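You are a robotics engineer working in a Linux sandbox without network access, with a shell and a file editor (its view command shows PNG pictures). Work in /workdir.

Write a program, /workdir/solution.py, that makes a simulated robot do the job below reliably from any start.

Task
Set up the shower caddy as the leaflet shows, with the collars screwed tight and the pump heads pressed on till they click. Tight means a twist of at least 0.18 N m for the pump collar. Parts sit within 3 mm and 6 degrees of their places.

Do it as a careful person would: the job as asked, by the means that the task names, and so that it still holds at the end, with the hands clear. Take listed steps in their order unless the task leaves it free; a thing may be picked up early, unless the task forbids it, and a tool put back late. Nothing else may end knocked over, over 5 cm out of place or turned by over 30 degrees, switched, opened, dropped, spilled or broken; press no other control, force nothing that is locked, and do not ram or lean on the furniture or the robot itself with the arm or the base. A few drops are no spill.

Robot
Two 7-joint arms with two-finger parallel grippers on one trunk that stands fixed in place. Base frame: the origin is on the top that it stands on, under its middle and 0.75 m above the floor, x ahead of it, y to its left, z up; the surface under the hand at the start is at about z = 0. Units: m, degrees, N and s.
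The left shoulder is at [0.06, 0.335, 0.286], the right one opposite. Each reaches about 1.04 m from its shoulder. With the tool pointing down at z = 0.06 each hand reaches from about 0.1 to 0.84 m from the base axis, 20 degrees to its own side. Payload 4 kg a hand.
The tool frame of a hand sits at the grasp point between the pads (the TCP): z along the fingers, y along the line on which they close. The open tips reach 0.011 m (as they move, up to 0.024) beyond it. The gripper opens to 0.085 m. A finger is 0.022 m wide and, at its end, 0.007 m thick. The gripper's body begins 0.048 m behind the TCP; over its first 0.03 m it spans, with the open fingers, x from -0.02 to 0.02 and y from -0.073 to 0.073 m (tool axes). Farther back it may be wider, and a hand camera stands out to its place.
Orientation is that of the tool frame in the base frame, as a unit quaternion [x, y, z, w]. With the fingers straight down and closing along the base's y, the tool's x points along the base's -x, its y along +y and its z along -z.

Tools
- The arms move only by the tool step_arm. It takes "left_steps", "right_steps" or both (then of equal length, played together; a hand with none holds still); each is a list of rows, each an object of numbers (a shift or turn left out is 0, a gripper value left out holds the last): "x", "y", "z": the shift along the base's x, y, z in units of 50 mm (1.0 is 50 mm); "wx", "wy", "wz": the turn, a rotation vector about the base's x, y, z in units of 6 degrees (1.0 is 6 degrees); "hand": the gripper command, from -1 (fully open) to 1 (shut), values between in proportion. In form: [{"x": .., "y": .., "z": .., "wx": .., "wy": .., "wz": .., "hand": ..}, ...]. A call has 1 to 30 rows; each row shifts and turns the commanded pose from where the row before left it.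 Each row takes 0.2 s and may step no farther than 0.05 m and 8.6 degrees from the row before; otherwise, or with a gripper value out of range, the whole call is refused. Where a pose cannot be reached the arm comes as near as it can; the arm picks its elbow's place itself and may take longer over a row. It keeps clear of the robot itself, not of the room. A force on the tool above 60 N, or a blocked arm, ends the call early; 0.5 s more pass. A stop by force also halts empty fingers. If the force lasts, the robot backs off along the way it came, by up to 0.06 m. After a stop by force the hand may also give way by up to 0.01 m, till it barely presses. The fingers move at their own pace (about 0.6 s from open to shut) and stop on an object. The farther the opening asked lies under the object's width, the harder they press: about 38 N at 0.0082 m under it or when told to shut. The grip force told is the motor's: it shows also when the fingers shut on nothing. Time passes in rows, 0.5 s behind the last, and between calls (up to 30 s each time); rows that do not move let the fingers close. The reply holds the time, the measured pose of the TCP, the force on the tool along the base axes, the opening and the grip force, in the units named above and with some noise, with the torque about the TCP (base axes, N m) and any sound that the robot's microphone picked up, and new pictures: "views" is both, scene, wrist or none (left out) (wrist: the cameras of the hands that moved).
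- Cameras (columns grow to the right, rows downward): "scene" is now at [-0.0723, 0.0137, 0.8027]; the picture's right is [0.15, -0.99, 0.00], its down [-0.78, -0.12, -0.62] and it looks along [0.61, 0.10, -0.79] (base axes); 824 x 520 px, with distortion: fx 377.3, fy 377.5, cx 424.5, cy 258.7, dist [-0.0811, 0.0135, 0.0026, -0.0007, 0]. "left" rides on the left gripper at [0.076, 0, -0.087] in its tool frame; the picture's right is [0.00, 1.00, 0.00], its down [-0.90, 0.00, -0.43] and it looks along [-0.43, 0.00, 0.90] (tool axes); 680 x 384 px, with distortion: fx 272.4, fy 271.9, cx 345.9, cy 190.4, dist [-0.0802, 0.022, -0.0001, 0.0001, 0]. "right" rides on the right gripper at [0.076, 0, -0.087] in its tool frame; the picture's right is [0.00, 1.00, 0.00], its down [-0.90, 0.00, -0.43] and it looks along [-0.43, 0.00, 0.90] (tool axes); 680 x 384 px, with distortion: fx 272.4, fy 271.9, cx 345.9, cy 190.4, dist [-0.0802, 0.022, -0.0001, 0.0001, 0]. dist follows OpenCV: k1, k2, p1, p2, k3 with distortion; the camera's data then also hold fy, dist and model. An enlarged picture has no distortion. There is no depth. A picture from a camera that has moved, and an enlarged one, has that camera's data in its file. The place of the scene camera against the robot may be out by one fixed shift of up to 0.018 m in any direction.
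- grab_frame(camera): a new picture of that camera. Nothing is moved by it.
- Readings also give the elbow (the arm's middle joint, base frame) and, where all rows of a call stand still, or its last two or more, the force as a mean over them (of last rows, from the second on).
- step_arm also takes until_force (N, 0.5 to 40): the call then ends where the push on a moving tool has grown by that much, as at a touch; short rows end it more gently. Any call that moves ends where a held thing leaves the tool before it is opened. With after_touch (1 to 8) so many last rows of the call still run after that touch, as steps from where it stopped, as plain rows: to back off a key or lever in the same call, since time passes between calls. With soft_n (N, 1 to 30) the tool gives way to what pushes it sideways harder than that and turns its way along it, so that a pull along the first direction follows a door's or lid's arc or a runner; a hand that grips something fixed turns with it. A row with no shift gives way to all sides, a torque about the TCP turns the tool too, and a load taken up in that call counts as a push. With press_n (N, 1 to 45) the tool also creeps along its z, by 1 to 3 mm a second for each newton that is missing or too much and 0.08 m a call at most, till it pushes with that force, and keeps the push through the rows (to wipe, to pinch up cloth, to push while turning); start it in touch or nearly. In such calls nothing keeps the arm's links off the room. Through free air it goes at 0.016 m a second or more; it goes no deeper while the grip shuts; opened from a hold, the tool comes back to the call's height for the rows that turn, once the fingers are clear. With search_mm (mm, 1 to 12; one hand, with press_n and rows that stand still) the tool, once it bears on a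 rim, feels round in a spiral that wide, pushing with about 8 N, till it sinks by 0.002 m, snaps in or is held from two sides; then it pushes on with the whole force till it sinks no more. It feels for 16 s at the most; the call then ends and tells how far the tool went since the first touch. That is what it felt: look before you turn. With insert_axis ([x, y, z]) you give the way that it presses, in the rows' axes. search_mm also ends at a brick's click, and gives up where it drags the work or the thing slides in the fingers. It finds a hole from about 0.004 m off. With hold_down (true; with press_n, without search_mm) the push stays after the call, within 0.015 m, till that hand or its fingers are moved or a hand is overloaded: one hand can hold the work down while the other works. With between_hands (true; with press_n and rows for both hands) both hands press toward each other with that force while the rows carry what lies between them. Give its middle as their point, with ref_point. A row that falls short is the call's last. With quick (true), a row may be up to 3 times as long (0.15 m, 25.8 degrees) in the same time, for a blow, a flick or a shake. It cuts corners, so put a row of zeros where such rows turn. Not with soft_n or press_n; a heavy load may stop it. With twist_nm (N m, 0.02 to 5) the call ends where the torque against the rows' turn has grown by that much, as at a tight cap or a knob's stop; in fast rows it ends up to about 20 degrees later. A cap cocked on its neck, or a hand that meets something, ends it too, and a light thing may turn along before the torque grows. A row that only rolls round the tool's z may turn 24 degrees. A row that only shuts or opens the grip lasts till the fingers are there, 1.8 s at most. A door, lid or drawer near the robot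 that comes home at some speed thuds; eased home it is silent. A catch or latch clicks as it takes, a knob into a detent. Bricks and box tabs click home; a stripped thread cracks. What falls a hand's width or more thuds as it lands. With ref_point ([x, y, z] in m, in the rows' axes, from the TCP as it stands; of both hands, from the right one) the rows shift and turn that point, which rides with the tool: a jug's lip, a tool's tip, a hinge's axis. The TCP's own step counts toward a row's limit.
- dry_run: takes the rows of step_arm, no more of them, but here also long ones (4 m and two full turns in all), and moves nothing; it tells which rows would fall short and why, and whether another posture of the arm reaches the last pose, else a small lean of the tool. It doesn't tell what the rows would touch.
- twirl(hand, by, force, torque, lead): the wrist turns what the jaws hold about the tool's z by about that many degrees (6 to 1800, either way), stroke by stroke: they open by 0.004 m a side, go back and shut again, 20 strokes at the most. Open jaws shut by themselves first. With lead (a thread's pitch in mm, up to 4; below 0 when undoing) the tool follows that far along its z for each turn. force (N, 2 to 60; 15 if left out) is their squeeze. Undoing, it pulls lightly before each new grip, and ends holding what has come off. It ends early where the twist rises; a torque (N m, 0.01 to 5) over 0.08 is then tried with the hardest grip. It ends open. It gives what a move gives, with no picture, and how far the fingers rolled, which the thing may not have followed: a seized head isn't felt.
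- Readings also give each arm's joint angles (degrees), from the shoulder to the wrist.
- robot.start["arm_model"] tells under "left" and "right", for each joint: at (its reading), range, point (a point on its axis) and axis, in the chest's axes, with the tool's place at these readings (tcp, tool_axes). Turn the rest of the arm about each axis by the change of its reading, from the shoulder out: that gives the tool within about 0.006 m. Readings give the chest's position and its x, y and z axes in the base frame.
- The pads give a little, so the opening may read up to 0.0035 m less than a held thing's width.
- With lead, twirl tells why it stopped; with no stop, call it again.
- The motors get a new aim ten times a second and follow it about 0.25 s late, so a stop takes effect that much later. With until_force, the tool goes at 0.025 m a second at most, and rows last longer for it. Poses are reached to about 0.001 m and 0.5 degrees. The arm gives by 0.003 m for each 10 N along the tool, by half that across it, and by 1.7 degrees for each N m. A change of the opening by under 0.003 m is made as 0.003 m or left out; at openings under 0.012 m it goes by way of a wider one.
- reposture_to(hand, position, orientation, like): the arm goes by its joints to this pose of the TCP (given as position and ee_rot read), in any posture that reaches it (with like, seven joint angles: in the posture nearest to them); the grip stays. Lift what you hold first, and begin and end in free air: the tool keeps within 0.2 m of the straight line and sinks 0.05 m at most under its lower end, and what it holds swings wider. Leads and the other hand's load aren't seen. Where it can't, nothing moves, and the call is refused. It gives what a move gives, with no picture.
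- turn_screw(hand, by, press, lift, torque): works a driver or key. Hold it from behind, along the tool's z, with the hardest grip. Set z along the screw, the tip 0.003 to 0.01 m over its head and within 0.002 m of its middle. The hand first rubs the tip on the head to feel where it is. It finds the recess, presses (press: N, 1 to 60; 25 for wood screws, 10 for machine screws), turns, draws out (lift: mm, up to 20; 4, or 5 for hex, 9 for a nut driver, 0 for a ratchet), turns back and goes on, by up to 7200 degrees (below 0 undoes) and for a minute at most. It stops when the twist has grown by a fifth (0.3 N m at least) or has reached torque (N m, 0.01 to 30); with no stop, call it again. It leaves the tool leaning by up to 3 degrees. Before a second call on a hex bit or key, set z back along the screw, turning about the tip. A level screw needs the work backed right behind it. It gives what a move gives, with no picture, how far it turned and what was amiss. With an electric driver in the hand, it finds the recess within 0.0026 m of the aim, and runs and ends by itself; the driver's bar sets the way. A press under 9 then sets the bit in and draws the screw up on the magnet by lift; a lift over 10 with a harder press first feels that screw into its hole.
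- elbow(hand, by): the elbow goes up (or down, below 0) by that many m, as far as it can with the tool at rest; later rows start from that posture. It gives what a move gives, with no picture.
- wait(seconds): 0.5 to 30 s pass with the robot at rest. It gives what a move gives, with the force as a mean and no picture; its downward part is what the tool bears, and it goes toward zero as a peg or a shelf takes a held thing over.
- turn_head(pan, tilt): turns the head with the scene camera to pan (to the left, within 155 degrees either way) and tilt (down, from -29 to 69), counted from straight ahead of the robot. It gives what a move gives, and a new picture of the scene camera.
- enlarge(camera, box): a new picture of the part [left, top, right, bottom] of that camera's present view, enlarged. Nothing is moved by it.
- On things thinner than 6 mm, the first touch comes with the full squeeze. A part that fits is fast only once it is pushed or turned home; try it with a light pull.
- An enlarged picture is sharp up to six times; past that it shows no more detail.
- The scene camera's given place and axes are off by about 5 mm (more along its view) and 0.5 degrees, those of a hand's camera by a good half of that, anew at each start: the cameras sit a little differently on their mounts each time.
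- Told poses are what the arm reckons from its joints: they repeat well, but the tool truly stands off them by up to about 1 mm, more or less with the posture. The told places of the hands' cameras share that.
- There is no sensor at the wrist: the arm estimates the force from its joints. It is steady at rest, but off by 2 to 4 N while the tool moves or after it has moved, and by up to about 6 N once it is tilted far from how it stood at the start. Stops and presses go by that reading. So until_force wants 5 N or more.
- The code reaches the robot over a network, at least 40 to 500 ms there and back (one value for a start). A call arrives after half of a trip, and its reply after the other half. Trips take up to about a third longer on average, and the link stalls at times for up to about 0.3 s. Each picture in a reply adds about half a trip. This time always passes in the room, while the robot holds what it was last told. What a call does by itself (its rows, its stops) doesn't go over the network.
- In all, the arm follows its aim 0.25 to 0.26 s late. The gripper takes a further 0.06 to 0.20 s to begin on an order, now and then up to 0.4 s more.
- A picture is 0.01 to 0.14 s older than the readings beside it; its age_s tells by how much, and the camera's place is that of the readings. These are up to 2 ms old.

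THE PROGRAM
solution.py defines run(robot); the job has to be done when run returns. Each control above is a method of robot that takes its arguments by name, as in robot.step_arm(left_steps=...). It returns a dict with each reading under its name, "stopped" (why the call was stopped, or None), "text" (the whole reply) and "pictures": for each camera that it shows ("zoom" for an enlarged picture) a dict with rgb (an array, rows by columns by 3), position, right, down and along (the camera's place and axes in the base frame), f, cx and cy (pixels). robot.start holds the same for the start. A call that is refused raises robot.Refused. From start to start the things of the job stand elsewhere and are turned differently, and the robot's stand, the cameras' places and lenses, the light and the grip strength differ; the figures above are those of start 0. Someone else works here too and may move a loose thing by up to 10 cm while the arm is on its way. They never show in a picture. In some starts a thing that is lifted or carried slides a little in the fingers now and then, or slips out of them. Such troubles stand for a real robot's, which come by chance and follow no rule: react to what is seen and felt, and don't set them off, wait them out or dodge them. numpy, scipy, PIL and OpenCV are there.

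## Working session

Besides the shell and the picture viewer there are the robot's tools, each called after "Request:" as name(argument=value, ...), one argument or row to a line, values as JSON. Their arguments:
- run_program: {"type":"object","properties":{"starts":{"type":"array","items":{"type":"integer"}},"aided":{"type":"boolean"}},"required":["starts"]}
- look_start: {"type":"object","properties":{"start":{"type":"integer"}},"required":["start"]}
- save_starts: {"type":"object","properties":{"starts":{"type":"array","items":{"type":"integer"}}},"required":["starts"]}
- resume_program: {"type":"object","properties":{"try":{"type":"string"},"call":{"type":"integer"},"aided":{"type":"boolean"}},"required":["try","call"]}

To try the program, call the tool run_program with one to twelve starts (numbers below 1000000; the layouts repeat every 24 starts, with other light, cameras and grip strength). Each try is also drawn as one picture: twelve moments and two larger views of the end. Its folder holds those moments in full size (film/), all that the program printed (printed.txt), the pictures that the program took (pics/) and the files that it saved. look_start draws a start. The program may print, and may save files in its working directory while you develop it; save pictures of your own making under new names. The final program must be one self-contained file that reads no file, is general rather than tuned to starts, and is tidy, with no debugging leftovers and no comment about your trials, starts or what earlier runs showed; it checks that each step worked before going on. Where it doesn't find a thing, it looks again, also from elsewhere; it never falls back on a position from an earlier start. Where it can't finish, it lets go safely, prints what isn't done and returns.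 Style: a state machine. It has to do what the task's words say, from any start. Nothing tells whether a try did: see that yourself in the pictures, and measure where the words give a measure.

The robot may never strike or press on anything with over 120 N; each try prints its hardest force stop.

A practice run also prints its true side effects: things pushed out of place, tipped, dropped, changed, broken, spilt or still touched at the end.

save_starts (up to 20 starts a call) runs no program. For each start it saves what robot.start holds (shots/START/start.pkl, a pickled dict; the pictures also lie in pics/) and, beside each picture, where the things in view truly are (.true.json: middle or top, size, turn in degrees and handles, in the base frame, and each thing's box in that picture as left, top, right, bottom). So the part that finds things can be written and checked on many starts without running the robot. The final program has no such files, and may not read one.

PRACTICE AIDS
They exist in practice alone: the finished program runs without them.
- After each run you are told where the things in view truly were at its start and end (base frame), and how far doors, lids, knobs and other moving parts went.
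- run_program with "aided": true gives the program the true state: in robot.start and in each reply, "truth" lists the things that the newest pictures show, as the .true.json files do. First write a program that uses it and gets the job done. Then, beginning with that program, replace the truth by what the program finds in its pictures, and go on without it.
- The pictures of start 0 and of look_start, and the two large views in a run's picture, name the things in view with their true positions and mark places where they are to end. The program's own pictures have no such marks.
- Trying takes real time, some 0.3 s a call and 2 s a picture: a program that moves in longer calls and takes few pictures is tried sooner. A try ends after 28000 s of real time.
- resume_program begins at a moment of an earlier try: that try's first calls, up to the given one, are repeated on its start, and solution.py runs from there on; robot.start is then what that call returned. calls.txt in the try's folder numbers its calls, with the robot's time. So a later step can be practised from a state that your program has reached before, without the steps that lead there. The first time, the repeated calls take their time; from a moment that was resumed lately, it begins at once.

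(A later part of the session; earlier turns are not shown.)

```bash
cd /workdir && cat src/h_job.py
```

```text
# -------------------------------------------------------------------- the job

POCKET_FLOOR = 8.0
THREAD = 9.2 * MM  # how far a collar sinks as it is screwed on
CLICK = 4.5 * MM  # how far a pump head sinks as it clicks on
TWIST = 0.33  # N m: well over what counts as tight
TRIES = 12  # setbacks that one step may have


class State(enum.Enum):
    SURVEY = enum.auto()  # find everything and correct the cameras
    CHOOSE = enum.auto()  # turn to the leaflet's next step
    FIND = enum.auto()  # make sure of a part for it
    PLAN = enum.auto()  # pick arm, grip and way
    DRAG = enum.auto()  # slide a part that no hand can take
    APPROACH = enum.auto()  # go to the part and see that it is there
    GRASP = enum.auto()
    CARRY = enum.auto()
    OFFER = enum.auto()  # hold the part out for the other hand
    ALIGN = enum.auto()  # measure the part in the fingers against its seat
    LOWER = enum.auto()
    RELEASE = enum.auto()
    CHECK = enum.auto()  # see that the part sits
    TIGHTEN = enum.auto()  # a collar
    PRESS = enum.auto()  # a pump head, till it clicks
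    TURN = enum.auto()  # a pump head, till its nozzle points to the slots
    SET_DOWN = enum.auto()  # put a badly held part on the table
    RECOVER = enum.auto()
    INSPECT = enum.auto()  # look over the whole caddy
    FINISH = enum.auto()
    DONE = enum.auto()


@dataclass(eq=False)
class Step:
    """One line of the leaflet, for one part."""
    kind: Kind
    seat: np.ndarray  # in the caddy's frame
    entry: float  # from this far above the place where it is let go, the part goes straight down
    slack: float  # it has gone in once it is this near to that place
    guide: "Step" = None  # the earlier step whose part it has to meet
    drop: float = 0.0  # how far above its seat it is let go
    fastening: State = None  # what brings it down from there, if it does not fall by itself
    part: Thing = None  # once one sits there
    fast: bool = False  # screwed tight or clicked on
    done: bool = False
    tries: int = 0


def leaflet_steps():
    kinds = make_kinds()
    bottles = [Step(kinds[colour + " bottle"], at(x, ROW_Y, POCKET_FLOOR), 0.031, 0.010)
               for colour, x in zip(ORDER, BOTTLE_X)]
    tubes = [Step(kinds["tube"], bottle.seat @ at(z=111.4), 0.108, 0.008, bottle) for bottle in bottles]
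    collars = [Step(kinds["collar"], bottle.seat @ at(z=97.5), 0.048, 0.004, bottle, THREAD, State.TIGHTEN)
               for bottle in bottles]
    heads = [Step(kinds["head"], bottle.seat @ at(z=136.5, yaw=-90), 0.0145, 0.0035, bottle, CLICK, State.PRESS)
             for bottle in bottles]
    plates = [Step(kinds[colour + " plate"], at(x, SLOT_Y, 18), 0.016, 0.004, drop=0.005)
              for colour, x in zip(ORDER, BOTTLE_X)]
    dish = Step(kinds["dish"], at(DISH_X, 0, 22), 0.017, 0.004)
    grid = Step(kinds["grid"], dish.seat @ at(z=15), 0.016, 0.004, dish)
    soap = Step(kinds["soap"], grid.seat @ at(z=15), 0.012, 0.012)
    brush = Step(kinds["brush"], at(BRUSH_X, ROW_Y, POCKET_FLOOR), 0.031, 0.010)
    return bottles + tubes + collars + heads + plates + [dish, grid, soap, brush]


class Job:
    """The state machine. Each state is the method of its name, which returns the next state or raises a Setback."""

    def __init__(self, robot):
        self.rig, self.steps = Rig(robot), leaflet_steps()
        self.world = World(self.rig, [Thing(step.kind.name, step.kind.shape) for step in self.steps])
        self.step = self.steps[0]
        self.part = self.move = self.slide = None
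        self.given = None  # the station at which a hand holds the part out
        self.target = None  # the pose at which the part is let go
        self.surveyed = self.inspected = self.given_up = False

    @property
    def holder(self):
        return next((arm for arm in self.rig.arms if arm.load), None)

    @property
    def loose_parts(self):
        return [part for part in self.world.parts if part.name == self.step.kind.name and part not in self.world.placed]

    @property
    def seat(self):
        return self.world.caddy.pose @ self.step.seat

    @property
    def resting_pose(self):
        """Where the step's part should be once it is let go."""
        return raised(self.seat, self.step.drop if self.step.fastening and not self.step.fast else 0)

    def after(self, setback):
        """The state that follows a setback."""
        print(f"{self.step.kind.name}: {setback}")
        self.step.tries += 1
        if self.step.tries > TRIES + 3:
            return State.DONE
        self.given_up = self.step.tries > TRIES
        return State.RECOVER if self.surveyed else State.FINISH if self.given_up else State.SURVEY

    def survey(self):
        for arm in self.rig.arms:
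            arm.straight(raised(arm.tool, 0.40 - arm.tool[2, 3]))
        for arm in self.rig.arms:
            arm.reposture(arm.home)
        self.world.survey_fixtures()
        self.world.survey_parts()
        self.surveyed = True
        return State.CHOOSE

    def choose(self):
        open_steps = [step for step in self.steps if not step.done]
        if not open_steps:
            return State.FINISH if self.inspected else State.INSPECT
        self.step = open_steps[0]
        return State.CHECK if self.step.part else State.FIND

    def find(self):
        step, loose = self.step, self.loose_parts
        if not any(part.sure for part in loose):
            self.world.seek(min(loose, key=lambda part: (part.pose is None, part.last is None)))
        for part in loose:
            if part.sure and self.verdict(part.pose):
                step.part = part
                self.world.placed.append(part)
                return State.CHECK
        return State.PLAN

    def held_station(self):
        """The station at which the holding arm now is."""
        arm = self.holder
        grip = self.step.kind.measured(Grip(inverse(arm.hold), arm.width, 0))
        return in_air(arm, grip, arm.tool)

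    def moves_in_hand(self, poses, entry):
        """Plans that bring the held part to one of some poses."""
        take, part = self.held_station(), self.holder.load
        leaves = Stations(self.world.space(take.arm, part), [take.grip], poses, entry, 0.008)
        return [Plan(leave.cost, part, take.grip.tool, take, leave) for leave in leaves.each_pose()]

    def plan(self):
        step, kind, arms, holder = self.step, self.step.kind, self.rig.arms, self.holder
        parts = [holder.load] if holder else [part for part in self.loose_parts if part.sure]
        goals, whim = raised(self.seat, step.drop) @ kind.symmetries, 0.3 * step.tries
        spaces = {part: {arm: self.world.space(arm, part) for arm in arms} for part in parts}
        takes, leaves = {}, {}
        for part, arm in itertools.product(parts, arms):
            space = spaces[part][arm]
            takes[part, arm] = Stations(space, kind.grips + kind.pickups, part.pose @ kind.symmetries, kind.lift, 0.018)
            leaves[part, arm] = Stations(space, kind.grips, goals, step.entry, 0.008)

        def direct():
            if holder:
                return self.moves_in_hand(goals, step.entry)
            return heapq.merge(*(transfers(part, takes[part, arm], leaves[part, arm], whim,
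                                           0.3 * (arm.error(arm.home) < 0.02)) for part, arm in takes))

        def by_both_hands():
            for part in parts:
                first = [self.held_station()] if holder else [s for arm in arms for s in takes[part, arm].each_grip()]
                last = [station for arm in arms for station in leaves[part, arm].each_grip()]
                yield from hand_overs(part, kind, first, last, spaces[part], whim)

        for move in itertools.chain(itertools.islice(direct(), 25), itertools.islice(by_both_hands(), 25)):
            if rehearse(move, spaces[move.part]):
                self.move, self.part = move, move.part
                return State.CARRY if holder else State.APPROACH
        if holder:
            return State.SET_DOWN
        for self.part in parts:
            self.slide = next(drags(self.part, kind, spaces[self.part], self.world.table), None)
            if self.slide:
                return State.DRAG
        for part in parts:
            part.sure = False
        raise Setback("there is no way to move it")

    def confirm(self, arm):
        """See that the part is still where it was, and measure its pose."""
        part, world = self.part, self.world
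        world.views = self.rig.stereo(arm, dome(part.middle, 1.2 * part.shape.radius + 0.01))
        flat = not self.holder and np.abs(part.pose[2, :3]).max() > 0.9999
        finding = world.sight(part, world.views, (2, 2, 0.3, 0.5, 0.5, 3) if flat else (2, 2, 1, 2, 2, 3), axes=np.eye(3))
        if finding.support > (0.3 if finding.colour > 0.1 else SURE):
            part.pose = finding.pose
            world.check_way_up(part, world.views)
        elif not self.holder:
            part.lose()
            raise Setback("it is not where it was")

    def drag(self):
        (arm, first, last), part = self.slide, self.part
        self.step.tries += 1
        if not self.world.travel(arm, raised(first, 0.025), SHUT, tries=200):
            raise Setback("there is no way to it")
        self.confirm(arm)
        part.sure, self.world.views = False, []
        if arm.feel(raised(first, -0.006), -Z):
            shift = (last - first)[:3, 3]
            arm.step(as_rows(arm.tool, paced(arm.tool, shifted(arm.tool, shift), stride=0.004)),
                     press_n=10, insert_axis=[0, 0, -1])
            part.pose = shifted(part.pose, (arm.tool - first)[:3, 3] * (1, 1, 0))
        arm.straight(raised(arm.tool, 0.028), 0.015)
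        return State.FIND

    def approach(self):
        move = self.move
        if not self.world.travel(move.arm, backed(self.part.pose @ move.grasp, move.take.back), move.take.opening, 200):
            raise Setback("there is no way to it")
        self.confirm(move.arm)
        return State.GRASP

    def grasp(self):
        move, part, giver = self.move, self.part, self.holder
        arm, take, tool = move.arm, move.take, part.pose @ move.grasp
        self.world.views = []
        met = arm.feel(tool, tool[:3, 2], force=8) and arm.error(tool) > 0.004
        if not met:
            arm.grip(0)
        if met or not -4.5 * MM < arm.width - take.grip.width < 2.5 * MM:
            arm.grip(take.opening)
            arm.straight(backed(tool, take.back), 0.015)
            part.sure = bool(giver)
            raise Setback("the fingers met something on the way" if met else "the fingers missed it")
        planned = inverse(move.grasp)  # the pads centre the part and square it; the rest stays as it was
        arm.load, arm.hold = part, nudged(planned, difference(inverse(arm.tool) @ part.pose, planned) * (1, 0, 1, 0, 1, 0))
        arm.held_width = arm.width
        if giver:
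            self.let_go(giver, self.given)
            self.world.park(giver)
        else:
            arm.straight(raised(arm.tool, take.rise), 0.015)
        return State.CARRY

    def let_go(self, arm, station):
        arm.load = None
        arm.grip(station.opening)
        arm.straight(backed(arm.tool, station.back), 0.02)
        self.world.views = []

    def carry(self):
        move, arm = self.move, self.move.arm
        if not self.world.travel(arm, raised(move.goal @ inverse(arm.hold), move.leave.rise), tries=200):
            raise Setback("there is no way to carry it")
        return State.OFFER if move.then else State.ALIGN

    def offer(self):
        arm, part = self.move.arm, self.part
        views = self.rig.stereo(arm, dome(part.middle, 1.2 * part.shape.radius + 0.01))
        self.world.sight_load(arm, views, self.step.kind.wobble)
        self.given, self.move = self.move.leave, self.move.then
        return State.APPROACH

    def align(self):
        arm, step, part, world = self.move.arm, self.step, self.part, self.world
        symmetry = inverse(raised(self.seat, step.drop)) @ self.move.goal
        for _ in range(3):
            views = self.rig.stereo(arm, np.vstack([apply(part.pose, part.shape.hull),
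                                                    dome(apply(self.seat, part.shape.middle), part.shape.radius + 0.025)]))
            if world.sight_load(arm, views, step.kind.wobble).support < 0.25:
                raise Setback("it does not show in the fingers as it should")
            caddy = world.sight(world.caddy, views[:1], (1.5, 1.5, 0.5, 0.1, 0.1, 0.5))
            if caddy.support < 0.3 and caddy.seen > 0.03:
                world.relocate_caddy()
                raise Setback("the caddy is not where it was")
            world.move_caddy(levelled(caddy.pose, 0))
            seat = self.seat
            if step.guide:
                guide = world.sight(step.guide.part, views[:1], (1, 1, 0.3, 0.1, 0.1, 0.5))
                seat = shifted(seat, (guide.pose - step.guide.part.pose)[:3, 3] * (1, 1, 0))
            self.target = raised(seat, step.drop) @ symmetry
            tool = self.target @ inverse(arm.hold)
            if arm.error(raised(tool, step.entry)) < 4 * MM:
                break
            space = world.space(arm, part)
            if space.room(raised(tool, np.linspace(0, step.entry, 4)), arm.width) < 0.3:
                raise Setback("it has slid too far in the fingers")
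            arm.straight(raised(tool, step.entry), 0.01)
        return State.LOWER

    @property
    def height(self):
        """How far the held part still is above the place where it is let go."""
        return (self.part.pose - self.target)[2, 3]

    def lower(self):
        arm, step = self.move.arm, self.step
        tool, firm = self.target @ inverse(arm.hold), step.fastening is State.PRESS
        arm.heard = ""
        if not arm.feel(raised(tool, step.entry - 0.005), -Z):
            arm.feel(raised(tool, -0.003), -Z)
        if firm:
            arm.push_down(17, 1.6)
        stuck = self.height > step.slack
        if stuck:
            arm.push_down(17 if firm else 10, 1, search_mm=4)
        if firm or stuck:
            arm.ease()
        arm.check_load()
        step.fast = firm and "snap" in arm.heard
        if self.height > step.slack and not step.fast:
            arm.straight(raised(arm.tool, step.entry - self.height), 0.015)
            raise Setback("it does not go in")
        return State.RELEASE

    def release(self):
        self.step.part = self.part
        self.world.placed.append(self.part)
        self.part.pose = self.resting_pose
        self.let_go(self.move.arm, self.move.leave)
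        return State.CHECK

    def verdict(self, pose):
        """The state that follows if the step's part is at this pose; None if it is out of its place."""
        step, off = self.step, inverse(self.seat) @ pose
        if step.kind.sits(pose, self.seat) and (step.fast or not step.fastening):
            return State.CHOOSE
        leaning = angle_between(off[:3, 2], Z) > (14 if step.fastening is State.PRESS else 6)
        if not step.fastening or leaning or norm(off[:2, 3]) > 4 * MM or not -3 * MM < off[2, 3] < step.drop + 5 * MM:
            return None
        if step.fastening is State.PRESS and step.fast and abs(heading(off[:3, 0])) > 3:
            return State.TURN
        return step.fastening

    def check(self):
        step, part, world = self.step, self.step.part, self.world
        part.pose = self.resting_pose
        middle, radius = part.middle, 1.2 * part.shape.radius + 0.02
        arm = min(self.rig.arms, key=lambda arm: norm(arm.tool[:3, 3] - middle))
        if norm(arm.tool[:3, 3] - middle) < 0.15:
            world.views.append(self.rig.shoot(arm, dome(middle, radius)))
        else:
            world.look(middle, radius, 0.25, (10, 22, 33, 45), ignore=[part])
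        world.views.append(self.rig.glance(dome(middle, radius)))
        starts = [part.pose @ at(yaw=yaw) for yaw in (range(-24, 25, 6) if step.fastening is State.PRESS else [0])]
        finding = world.sight(part, world.views[-2:], (1.5, 1.5, 1.5, 3, 3, 3), starts)
        state = self.verdict(finding.pose) if finding.support > 0.35 else None
        if state is (step.fastening if step.fastening and not step.fast else State.CHOOSE):
            part.pose = finding.pose
        else:
            world.examine(part)
            state = self.verdict(part.pose) if part.sure else None
        if step.fast and state is not State.CHOOSE:
            step.tries += 1
            if not state or step.tries > TRIES / 2:
                print(f"{part.name}: it is fast, but does not seem to sit quite right")
                state = State.CHOOSE
        if not state:
            world.placed.remove(part)
            part.last, step.part = self.resting_pose, None
            raise Setback("it does not sit in its place")
        if state is State.CHOOSE:
            part.pose, part.sure, step.done = self.seat, True, True
        return state

    def reach_over(self, place, depth, count, opening):
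        """Bring the handier hand over a place, in one of count turns; gives it and its pose with the tips at depth."""
        tools = backed(place @ yawed(count) @ frame(rotation=DOWN), tip_reach(opening) - depth)
        options = [(cost + abs(arm.kinematics.solve(tool)[0][6]) / 100 + 3 * arm.error(tool), arm, tool)
                   for arm in self.rig.arms for tool, cost in zip(tools, posture_cost(arm.kinematics, tools))]
        for _, arm, tool in sorted(options, key=lambda option: option[0])[:8]:
            if self.world.travel(arm, raised(tool, 0.05 if opening > SHUT else 0.02), opening):
                self.world.views, arm.heard = [], ""
                return arm, tool
        raise Setback("there is no way to get at it")

    def tighten(self):
        step, opening = self.step, 0.05
        arm, tool = self.reach_over(raised(self.seat, 0.012), 0, 24, opening)
        if not arm.feel(tool, -Z, force=8):
            for by in [-540] * step.fast + [720] * 3:  # one that is fast too high up is undone first
                text = arm.call("twirl", hand=arm.name, by=by, force=20, torque=TWIST, lead=3 if by > 0 else -3)["text"]
                step.fast = by > 0 and "rose to the torque" in text
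                arm.grip(opening)
                if step.fast:
                    break
                arm.straight(frame(tool[:3, 3], arm.tool[:3, :3]))
        arm.straight(raised(arm.tool, 0.05), 0.015)
        if not step.fast:
            raise Setback("it does not get tight")
        return State.CHECK

    def press(self):
        step = self.step
        arm, tool = self.reach_over(raised(self.seat, HEAD_TOP + CLICK), 0, 12, SHUT)
        if arm.feel(raised(tool, -CLICK - 0.003), -Z):
            for force in (30, 45, 45):
                if "snap" not in arm.heard:
                    arm.push_down(force, 2)
            step.fast = step.fast or "snap" in arm.heard or (tool - arm.tool)[2, 3] > CLICK - MM
            arm.ease()
        arm.step(as_rows(arm.tool, paced(arm.tool, raised(arm.tool, 0.01), stride=0.004)))
        arm.straight(raised(tool, 0.018), 0.01, opening=0.04)
        if not step.fast:
            raise Setback("it does not click")
        return State.CHECK

    def turn(self):
        yaw, opening = heading((inverse(self.seat) @ self.step.part.pose)[:3, 0]), 0.04
        arm, tool = self.reach_over(raised(self.seat, HEAD_TOP) @ at(yaw=yaw), 0.012, 2, opening)
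        if not arm.feel(tool, -Z, force=8):
            arm.grip(0)
            arm.step(as_rows(arm.tool, paced(arm.tool, arm.tool @ at(yaw=yaw))) + [{}, {}])
            arm.grip(opening)
        arm.straight(raised(arm.tool, 0.025), 0.015)
        return State.CHECK

    def set_down(self):
        arm, part, world = self.holder, self.holder.load, self.world
        places = list(resting_places(part, part.middle, world.table, world.obstacles(part)))
        for fall, poses in itertools.product((0, 0.012, 0.03), places):
            for move in self.moves_in_hand(raised(poses, fall), 0.02)[:3]:
                if world.travel(arm, move.leave.above):
                    arm.feel(raised(move.leave.tool, -0.005), -Z)
                    self.let_go(arm, move.leave)
                    part.lose()
                    return State.FINISH if self.given_up else State.FIND
        raise Setback("there is no place to put it down")

    def recover(self):
        for arm in self.rig.arms:
            if arm.load:
                arm.grip(0)
                if not arm.has_load:
                    arm.load.lose()
                    arm.load, self.world.views = None, []
        if self.holder:
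            self.world.park(self.rig.other(self.holder))
            return State.SET_DOWN if self.given_up else State.PLAN
        return State.FINISH if self.given_up else State.CHOOSE

    def inspect(self):
        world, self.inspected = self.world, True
        world.views = []
        for _ in range(3):
            world.look(world.caddy.middle + 0.04 * Z, 0.19, 0.36, (22, 33, 45), ignore=[world.caddy, *world.placed])
        for step in self.steps:
            part = step.part
            support, seen = edge_support(part.shape, part.pose, world.views, solids_of(world.others(part)), 1.0)
            step.done = support > 0.3 or seen < 0.3
        return State.CHOOSE

    def finish(self):
        for arm in sorted(self.rig.arms, key=lambda arm: arm.tool[2, 3]):
            self.world.park(arm)
        return State.DONE


def run(robot):
    job, state = Job(robot), State.SURVEY
    while state is not State.DONE:
        try:
            state = getattr(job, state.name.lower())()
        except (Setback, robot.Refused, ValueError) as setback:
            state = job.after(setback)
    undone = [step.kind.name for step in job.steps if not step.done]
    print("not done: " + ", ".join(undone) if undone else "the caddy is set up")
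```

```bash
cd /workdir && cat src/g_world.py src/e_robot.py
```

```text
# -------------------------------------------------- what is known of the table

CEILING = Solids(frame((0.5, 0, 0.135)), (0.9, 0.9, 0.135), [False])  # over all things, till the tall ones are known
SURE = 0.42  # the edge support from which a finding is believed
MEMORY = 22  # how many pictures a search keeps


def levelled(pose, height):
    return frame(np.r_[pose[:2, 3], height], turn(Z, heading(pose[:3, 0])))


class World:
    """The things on the table, and the ways and looks that keep them known."""

    def __init__(self, rig, parts):
        self.rig, self.parts = rig, parts
        self.caddy = Thing("caddy", caddy_shape(), UPRIGHT)
        self.rack = Thing("rack", rack_shape(), UPRIGHT)
        self.tray = Thing("tray", tray_shape(stocked=True), UPRIGHT)
        self.leaflet = Thing("leaflet", leaflet_shape(), np.array([np.eye(3), turn(Y, -99.5)]))
        self.tub = Thing("tub", tub_shape(), UPRIGHT)
        self.fixtures = [self.caddy, self.rack, self.tray, self.leaflet, self.tub]
        self.placed = []  # the parts that ride with the caddy
        self.views = []  # pictures taken since anything was last moved
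        self.unknown, self.table = CEILING, None

    def others(self, *things):
        return [thing for thing in self.fixtures + self.parts if thing.pose is not None and thing not in things]

    def obstacles(self, *without):
        return solids_of(self.others(*without)) + self.unknown + self.rig.body

    def space(self, arm, *without):
        """The room that an arm has once the other is parked."""
        other = self.rig.other(arm)
        return Space(arm, self.obstacles(*without) + other.solids_at(other.home))

    def move_caddy(self, pose):
        for part in self.placed:
            part.pose = pose @ inverse(self.caddy.pose) @ part.pose
        self.caddy.pose = pose

    def park(self, arm):
        if arm.error(arm.home) < 0.02:
            return
        if not self.travel(arm, arm.home, tries=200):
            if arm.load or arm.feel(raised(arm.tool, max(0.38 - arm.tool[2, 3], MM)), Z):
                raise Setback(f"the {arm.name} arm has no clear way back")
            arm.reposture(arm.home)
        elif np.abs(arm.joints - arm.kinematics.solve(arm.home)[0]).max() > 25:
            with contextlib.suppress(arm.robot.Refused):
                arm.reposture(arm.home)

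    def travel(self, arm, goal, opening=None, tries=40):
        """Go to a pose round all known things; the other arm parks if it is idle. False if there is no way."""
        other = self.rig.other(arm)
        if goal is not arm.home and not other.load:
            self.park(other)
        arm.raise_elbow()
        load = apply(arm.hold, arm.load.shape.cloud) if arm.load else np.zeros((0, 3))
        space = Space(arm, self.obstacles(arm.load) + other.solids)
        route = plan_route(space, arm.tool, arm.joints, goal, opening or arm.opening, load, tries)
        if route:
            arm.follow(route.poses, opening)
        return bool(route)

    def look(self, middle, radius, distance, slants, arms=None, probes=None, variety=0.0, ignore=()):
        """Add a picture of a place from a new side."""
        probes = dome(middle, 0.4 * radius) if probes is None else probes
        taken = [view.pose for view in self.views if norm(view.eye - middle) < 1.3 * distance
                 and view.contains(view.project(probes)[0]).mean() > 0.7]
        hiders = solids_of(self.others(*ignore)) + self.rig.body
        options = (viewpoints(arm, self.space(arm, arm.load), hiders, middle, probes, distance, slants, taken, variety)
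                   for arm in arms or [arm for arm in self.rig.arms if arm.load] or self.rig.arms)
        for _, arm, tool in itertools.islice(heapq.merge(*options, key=lambda option: option[0]), 8):
            if self.travel(arm, tool, None if arm.load else OPEN, tries=10):
                self.views.append(self.rig.shoot(arm, dome(middle, radius)))
                return

    def place_fixture(self, thing, views, count):
        finding = find(thing, views, self.others(thing), self.table, count)
        if finding is None:
            raise Setback(f"the {thing.name} is not to be seen")
        thing.pose = finding.pose

    def calibrate(self, views, hiders=Solids(), **options):
        flat = self.fixtures[:3]
        for thing, pose in zip(flat, calibrate([(t.shape, t.pose) for t in flat], views, hiders, **options)):
            thing.pose = pose

    def survey_fixtures(self):
        """Find the caddy, the boards and what else stands about, and correct the cameras' mounts by them."""
        rig, flat = self.rig, self.fixtures[:3]
        for thing in self.fixtures:
            thing.pose = None
        self.views, overview = [], rig.overview()
        rig.scene.balance([overview])
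        self.table = Table(overview)
        for thing in flat:
            self.place_fixture(thing, [overview], 5)
        rough = [thing.middle * (1, 1, 0) + 0.03 * Z for thing in flat]
        first_guess, glances = self.caddy.pose, [rig.glance(dome(place, 0.19)) for place in rough]
        for arm, board in zip(rig.arms, sorted(rough[1:], key=lambda place: -place[1])):
            for place, slants in ((rough[0], (3, 12, 22)), (board, (3, 12, 22)), (board, (25, 33)), (board, (25, 33))):
                self.look(place, 0.17, 0.48, slants, [arm], ignore=flat)
            arm.camera.balance([view for view in self.views if view.camera is arm.camera])
        for thing in flat:
            thing.pose = None
        for thing in flat:
            self.place_fixture(thing, self.views, 4)
        self.calibrate(self.views)
        rig.scene.mount[:3, 3] += overview.told[:3, :3].T @ (self.caddy.pose - first_guess)[:3, 3]
        self.calibrate(self.views + [overview], reaches=(16, 12, 8, 5, 3))
        self.views += glances
        self.calibrate(self.views)
        self.table = Table(overview)
        for thing in (self.leaflet, self.tub):
            self.place_fixture(thing, self.views + [overview], 8)
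        self.unknown = Solids(frame((0.5, 0, 0.08)), (0.9, 0.9, 0.08), [False])
        for arm in rig.arms[::-1]:
            for _ in range(3):
                self.look(self.caddy.middle, 0.17, 0.32, (10, 22, 33), [arm], variety=3, ignore=flat)
        self.calibrate(self.views)
        self.tray.shape = tray_shape()

    def survey_parts(self):
        """Note where the parts are: those with holders by their holders, the others by their looks."""
        holders = {"tube": [self.rack.pose @ at(0, y, 116) for y in (-75, 0, 75)],
                   "head": [self.rack.pose @ at(125, y, 22) for y in (-75, 0, 75)]}
        slots = [self.tray.pose @ at(0, y, 4, 90) for y in (-75, 0, 75)]
        for part in self.parts:
            if part.name in holders:
                part.pose, part.sure = holders[part.name].pop(), True
            elif part.name.endswith("plate"):
                around = Surroundings(part.shape, self.others())
                findings = [Search(part, self.views, around, apply(slot, part.shape.middle), 0.005).judge(slot)
                            for slot in slots]
                part.pose, part.sure = max(findings, key=lambda finding: finding.colour).pose, True
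        for part in sorted(self.parts, key=lambda part: (part.name == "collar", -part.shape.radius)):
            if part.pose is None:
                self.note(part, find(part, self.views, self.others(), self.table, 6 if part.name == "collar" else 3))
        self.unknown = Solids()
        for arm in self.rig.arms:
            for x in (-80, 100):
                self.look(apply(self.caddy.pose, np.array([x, 0, CADDY_TOP]) * MM), 0.11, 0.2, (10, 22, 33), [arm],
                          variety=3, ignore=[self.caddy])
        self.calibrate(self.views, solids_of(self.others(*self.fixtures[:3])), reaches=(3, 2, 1.5, 1.5))

    def relocate_caddy(self):
        """Find the caddy anew, with all that it holds."""
        self.views, riders = [], [self.caddy, *self.placed]
        self.unknown = Solids(frame(self.caddy.middle), (0.27, 0.27, 0.16), [True])
        try:
            for slants in ((3, 12, 22), (22, 33), (22, 33)):
                self.look(self.caddy.middle, 0.27, 0.45, slants, ignore=riders)
        finally:
            self.unknown = Solids()
        finding = find(self.caddy, self.views, self.others(*riders), self.table, 4)
        if finding is None or finding.support < 0.2:
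            raise Setback("the caddy is not to be seen")
        self.move_caddy(levelled(finding.pose, 0))

    def note(self, part, finding):
        plausible = finding is not None and finding.support > (0.2 if finding.colour > 0 else SURE + 0.1)
        part.pose = finding.pose if plausible else None
        part.sure = plausible and finding.support > SURE

    def examine(self, part):
        """Look at a supposed part closely from two sides, and find its pose anew."""
        middle, radius = part.middle, part.shape.radius
        for slants in ((3, 12, 22, 33), (22, 33, 45)):
            self.look(middle, 1.3 * radius + 0.015, 0.22 + radius, slants, ignore=[part])
        self.views.append(self.rig.glance(dome(middle, 1.3 * radius)))
        search = Search(part, self.views, Surroundings(part.shape, self.others(part)), middle, max(0.25 * radius, 0.008))
        poses = [part.pose] + [search.best(known).pose for known in ([part.pose], [], [])]
        self.note(part, max(map(search.polished, poses), key=lambda finding: finding.merit))

    def unseen(self, hints):
        """Points of the table that no picture shows, with how likely a lost part is to lie at each."""
        grid = np.array(list(itertools.product(spaced(0.05, 1.0, 0.02), spaced(-0.8, 0.8, 0.02), [0.02])))
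        solids = solids_of(self.others()) + self.rig.body
        grid = grid[(self.table.inset(grid) > 0) & (solids.distances(grid).min(0) > 0.005)]
        worth = np.max([np.exp(-norm((grid - hint)[:, :2]) / 0.12) for hint in hints], 0)
        for view in self.views:
            pixels, depths = view.project(grid)
            shown = view.contains(pixels, 10) & (view.focal[0] / depths > 600)
            shown[shown] = ~(solids + view.robot).hide(view.eye, grid[shown])
            worth[shown] *= 0.1
        return grid, worth

    def explore(self, hints):
        """Look at the likeliest stretch of the table that has not been seen."""
        grid, worth = self.unseen(hints)
        near = norm(grid[:, None] - grid[np.argsort(-worth)[:150]]) < 0.11
        best = near[:, (worth @ near).argmax()]
        probes = grid[RANDOM.choice(np.flatnonzero(best), 40, p=worth[best] / worth[best].sum())]
        self.look(probes.mean(0), 0.18, 0.38, (3, 15, 28, 42), probes=probes)
        self.views = self.views[-MEMORY:] + [self.rig.glance(dome(probes.mean(0), 0.2))]

    def seek(self, part):
        """Make sure of a part that is missing or doubtful: first where it was, then wherever nothing has been seen."""
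        hints = [self.rack.middle, self.tray.middle] if part.last is None else [part.last[:3, 3] * (1, 1, 0)]
        rejected = []
        if part.pose is None:
            for arm in self.rig.arms:
                self.park(arm)
            self.views += [self.rig.glance(dome(hint, 0.2)) for hint in hints]
        for _ in range(10):
            if part.pose is None:
                self.note(part, find(part, self.views, self.others(), self.table, 6, rejected))
            if part.pose is not None:
                rejected.append(part.middle)
                self.examine(part)
                if part.sure:
                    return
            part.pose = None
            self.explore(hints)
        raise Setback(f"the {part.name} is not to be found")

    def sight(self, thing, views, doubt, starts=None, axes=None, reaches=(4, 2.5, 1.5, 1.2)):
        """The best fit of a thing to some pictures, starting from where it should be or from each of some poses."""
        shape, around = thing.shape, Surroundings(thing.shape, self.others(thing))
        trials = [(thing.pose, reaches[-2:])] + [(start, reaches) for start in ([thing.pose] if starts is None else starts)]
        poses = [refine(shape, start, views, around.solids, doubt, steps, axes) for start, steps in trials]
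        (support, seen), pose = max(((edge_support(shape, pose, views, around.solids), pose) for pose in poses),
                                    key=lambda pair: pair[0])
        finding = Search(thing, views, around, apply(pose, shape.middle), 0.002).judge(pose)
        return replace(finding, support=support, seen=seen)

    def check_way_up(self, part, views):
        """Catch a part that has been taken for its likeness on its head."""
        if upset_odds(part.shape, part.pose, views, solids_of(self.others(part))) > UPSET:
            part.pose = part.pose @ part.shape.upset
            for arm in self.rig.arms:
                if arm.load:
                    arm.hold = inverse(arm.tool) @ part.pose
            raise Setback("it is the other way up")

    def sight_load(self, arm, views, wobble):
        """Measure how the load sits in the fingers. It counts as having slid only where that fits clearly better."""
        part, axes, play = arm.load, arm.tool[:3, :3], (3, 0.4 + wobble / 10, 3, wobble, 5, wobble)
        firm = self.sight(part, views, np.full(6, 0.3), axes=axes, reaches=(2, 1.5, 1.2))
        slides = np.array([(x, 0, z, 0, tilt, 0) for x, z, tilt in itertools.product((-6, 0, 6), (0, 5, 10, 16), (-8, 0, 8))])
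        slides = slides + RANDOM.normal(size=slides.shape) * (0, 0, 0, wobble, 0, wobble / 2)
        pad = at(z=tip_reach(arm.opening) / MM - 8)
        starts = arm.tool @ nudged(pad, slides * np.repeat([MM, np.radians(1)], 3)) @ inverse(pad) @ arm.hold
        loose = self.sight(part, views, play, [part.pose, *starts], axes)
        loose = self.sight(part, views, play, [loose.pose], axes, (2, 1.5, 1.2))
        finding = loose if loose.support > firm.support + 0.06 else firm
        part.pose, arm.hold = finding.pose, inverse(arm.tool) @ finding.pose
        if finding.support > SURE:
            self.check_way_up(part, views)
        return finding


# ---------------------------------------------------------- driving the robot

DOWN = np.diag([1.0, -1.0, -1.0])  # fingers down, hand camera on the side away from the robot


class Setback(Exception):
    """A step did not work; the state machine looks again and tries anew."""


def rod(start, end, radius):
    along = unit(end - start)
    across = unit(np.cross(along, (0.3, 0.5, 0.1)))
    pose = frame((start + end) / 2, np.c_[across, np.cross(along, across), along])
    return Solids(pose, (radius, radius, norm(end - start) / 2 + 0.7 * radius), [True])


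def hand_command(opening):
    return float(np.clip(1 - 2 * opening / OPEN, -1, 1))


class Arm:
    """One arm with its gripper and hand camera, and its latest readings."""

    def __init__(self, name, robot):
        self.name, self.robot = name, robot
        self.load = None  # the thing in the fingers
        self.hold = None  # its pose in the tool frame
        self.held_width = 0.0  # the opening when it was taken
        self.heard = ""  # the sounds during its calls
        self.read(robot.start)
        self.kinematics = Kinematics(name, robot.start, self.tool)
        self.home = frame((0.40, 0.46 * self.kinematics.side, 0.41), DOWN)
        self.camera = Camera()
        self.lens = View(robot.start["pictures"][name], self.camera)
        self.told_mount = inverse(self.tool) @ self.lens.told

    def read(self, reply):
        value = {key[len(self.name) + 1:]: np.array(v) for key, v in reply.items() if key.startswith(self.name + "_")}
        self.tool = frame(value["position"], Rotation.from_quat(value["ee_rot"]).as_matrix())
        self.width = float(np.clip(value["width"], 0, OPEN))
        self.force, self.moment = value["ft_force"], value["moment"]
        self.joints, self.elbow = value["joint angles"], value["elbow"]

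    @property
    def opening(self):
        return round(self.width, 3)

    @property
    def has_load(self):
        return self.width > max(self.held_width - 0.008, 0.5 * self.held_width)

    def check_load(self):
        if not self.has_load:
            raise Setback("it has slipped out of the fingers")

    @property
    def mount(self):
        return self.told_mount @ self.camera.mount

    def solids_at(self, tool, elbow=None):
        elbow = self.kinematics.elbows(tool) if elbow is None else elbow
        return (hand_shape(self.opening).solids.moved(tool) + rod(self.kinematics.shoulder, elbow, 0.06)
                + rod(elbow, self.kinematics.wrist(tool), 0.055))

    @property
    def solids(self):
        return self.solids_at(self.tool, self.elbow)

    def call(self, control, **arguments):
        reply = getattr(self.robot, control)(**arguments)
        self.read(reply)
        self.heard += " ".join(line for line in reply["text"].splitlines() if line.startswith("heard"))
        if self.load:
            self.load.pose = self.tool @ self.hold
        return reply

    def step(self, rows, **options):
        """Play rows, in as many calls as it takes, till one is stopped."""
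        for first in range(0, len(rows), 30):
            reply = self.call("step_arm", **{self.name + "_steps": rows[first:first + 30]}, **options)
            if reply["stopped"]:
                break
        return reply

    def follow(self, poses, opening=None, settle=1):
        """Move through free air; anything that stops the move is a setback."""
        rows = as_rows(self.tool, poses) + [{} for _ in range(settle)]
        if opening is not None:
            rows[0]["hand"] = hand_command(opening)
        reply = self.step(rows)
        if reply["stopped"]:
            raise Setback(f"the {self.name} arm was stopped: {reply['stopped']}")

    def straight(self, goal, stride=0.03, **options):
        self.follow(paced(self.tool, goal, stride=stride), **options)

    def error(self, goal):
        """How far the tool is off a pose, counting a degree as two millimetres."""
        twist = difference(goal, self.tool)
        return norm(twist[:3]) + 2 * MM * np.degrees(norm(twist[3:]))

    def feel(self, goal, axis, force=6):
        """Line up with a pose along an axis and go there slowly. True if something was met on the way."""
        length = max((goal - self.tool)[:3, 3] @ axis, MM)
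        left = np.r_[np.arange(0, min(length, 0.03), 0.003), np.arange(0.03, length, 0.005)][::-1]
        poses = shifted(goal, -left[:, None] * axis)
        reply = self.step(as_rows(self.tool, [*paced(self.tool, poses[0], stride=0.01), *poses[1:]]), until_force=force)
        return bool(reply["stopped"])

    def push_down(self, force, seconds, **options):
        self.step([{} for _ in range(round(seconds / 0.2))], press_n=force, insert_axis=[0, 0, -1], **options)

    def ease(self):
        """Take back a push; till then the arm aims deeper than it stands."""
        self.push_down(2, 1.8)

    def grip(self, opening):
        self.step([{"hand": hand_command(opening)}, {}])

    def raise_elbow(self):
        sunk = self.kinematics.elbows(self.tool)[2] - self.elbow[2]
        if sunk > 0.02:
            self.call("elbow", hand=self.name, by=float(sunk))

    def reposture(self, goal):
        """Go by the joints, into the posture that the plans count on."""
        self.call("reposture_to", hand=self.name, position=goal[:3, 3].tolist(),
                  orientation=Rotation.from_matrix(goal[:3, :3]).as_quat().tolist(),
                  like=self.kinematics.solve(goal)[0].tolist())


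class Rig:
    """Both arms and the head."""

    def __init__(self, robot):
        self.robot = robot
        self.arms = [Arm(name, robot) for name in ("left", "right")]
        self.scene, self.lens = Camera(slop=0.8 * MM, play=12 * MM), None
        self.feet = sum((rod(arm.kinematics.shoulder * (1, 1, 0), arm.kinematics.shoulder, 0.065) for arm in self.arms),
                        rod(np.zeros(3), 0.25 * Z, 0.065))
        self.body = self.feet + rod(np.zeros(3), 0.75 * Z, 0.065)

    def other(self, arm):
        return self.arms[arm is self.arms[0]]

    @property
    def solids(self):
        return (self.arms[0].solids + self.arms[1].solids + self.feet).grown(MM)

    def overview(self):
        self.lens = View(self.robot.turn_head(pan=0, tilt=56)["pictures"]["scene"], self.scene, self.solids)
        return self.lens

    def enlarged(self, name, lens, points):
        picture = self.robot.enlarge(camera=name, box=lens.box_round(points))["pictures"]["zoom"]
        return View(picture, lens.camera, self.solids)

    def glance(self, points):
        """The scene camera's picture of some points."""
        return self.enlarged("scene", self.lens, points)

    def shoot(self, arm, points):
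        """A hand camera's picture of some points."""
        arm.lens.told = arm.tool @ arm.told_mount
        return self.enlarged(arm.name, arm.lens, points)

    def stereo(self, arm, points):
        return [self.shoot(arm, points), self.glance(points)]


def dome(middle, radius):
    """Points on the upper half of a sphere."""
    directions = np.array(list(itertools.product((-1, 0, 1), (-1, 0, 1), (0, 1))), float)
    return middle + radius * unit(directions)
```

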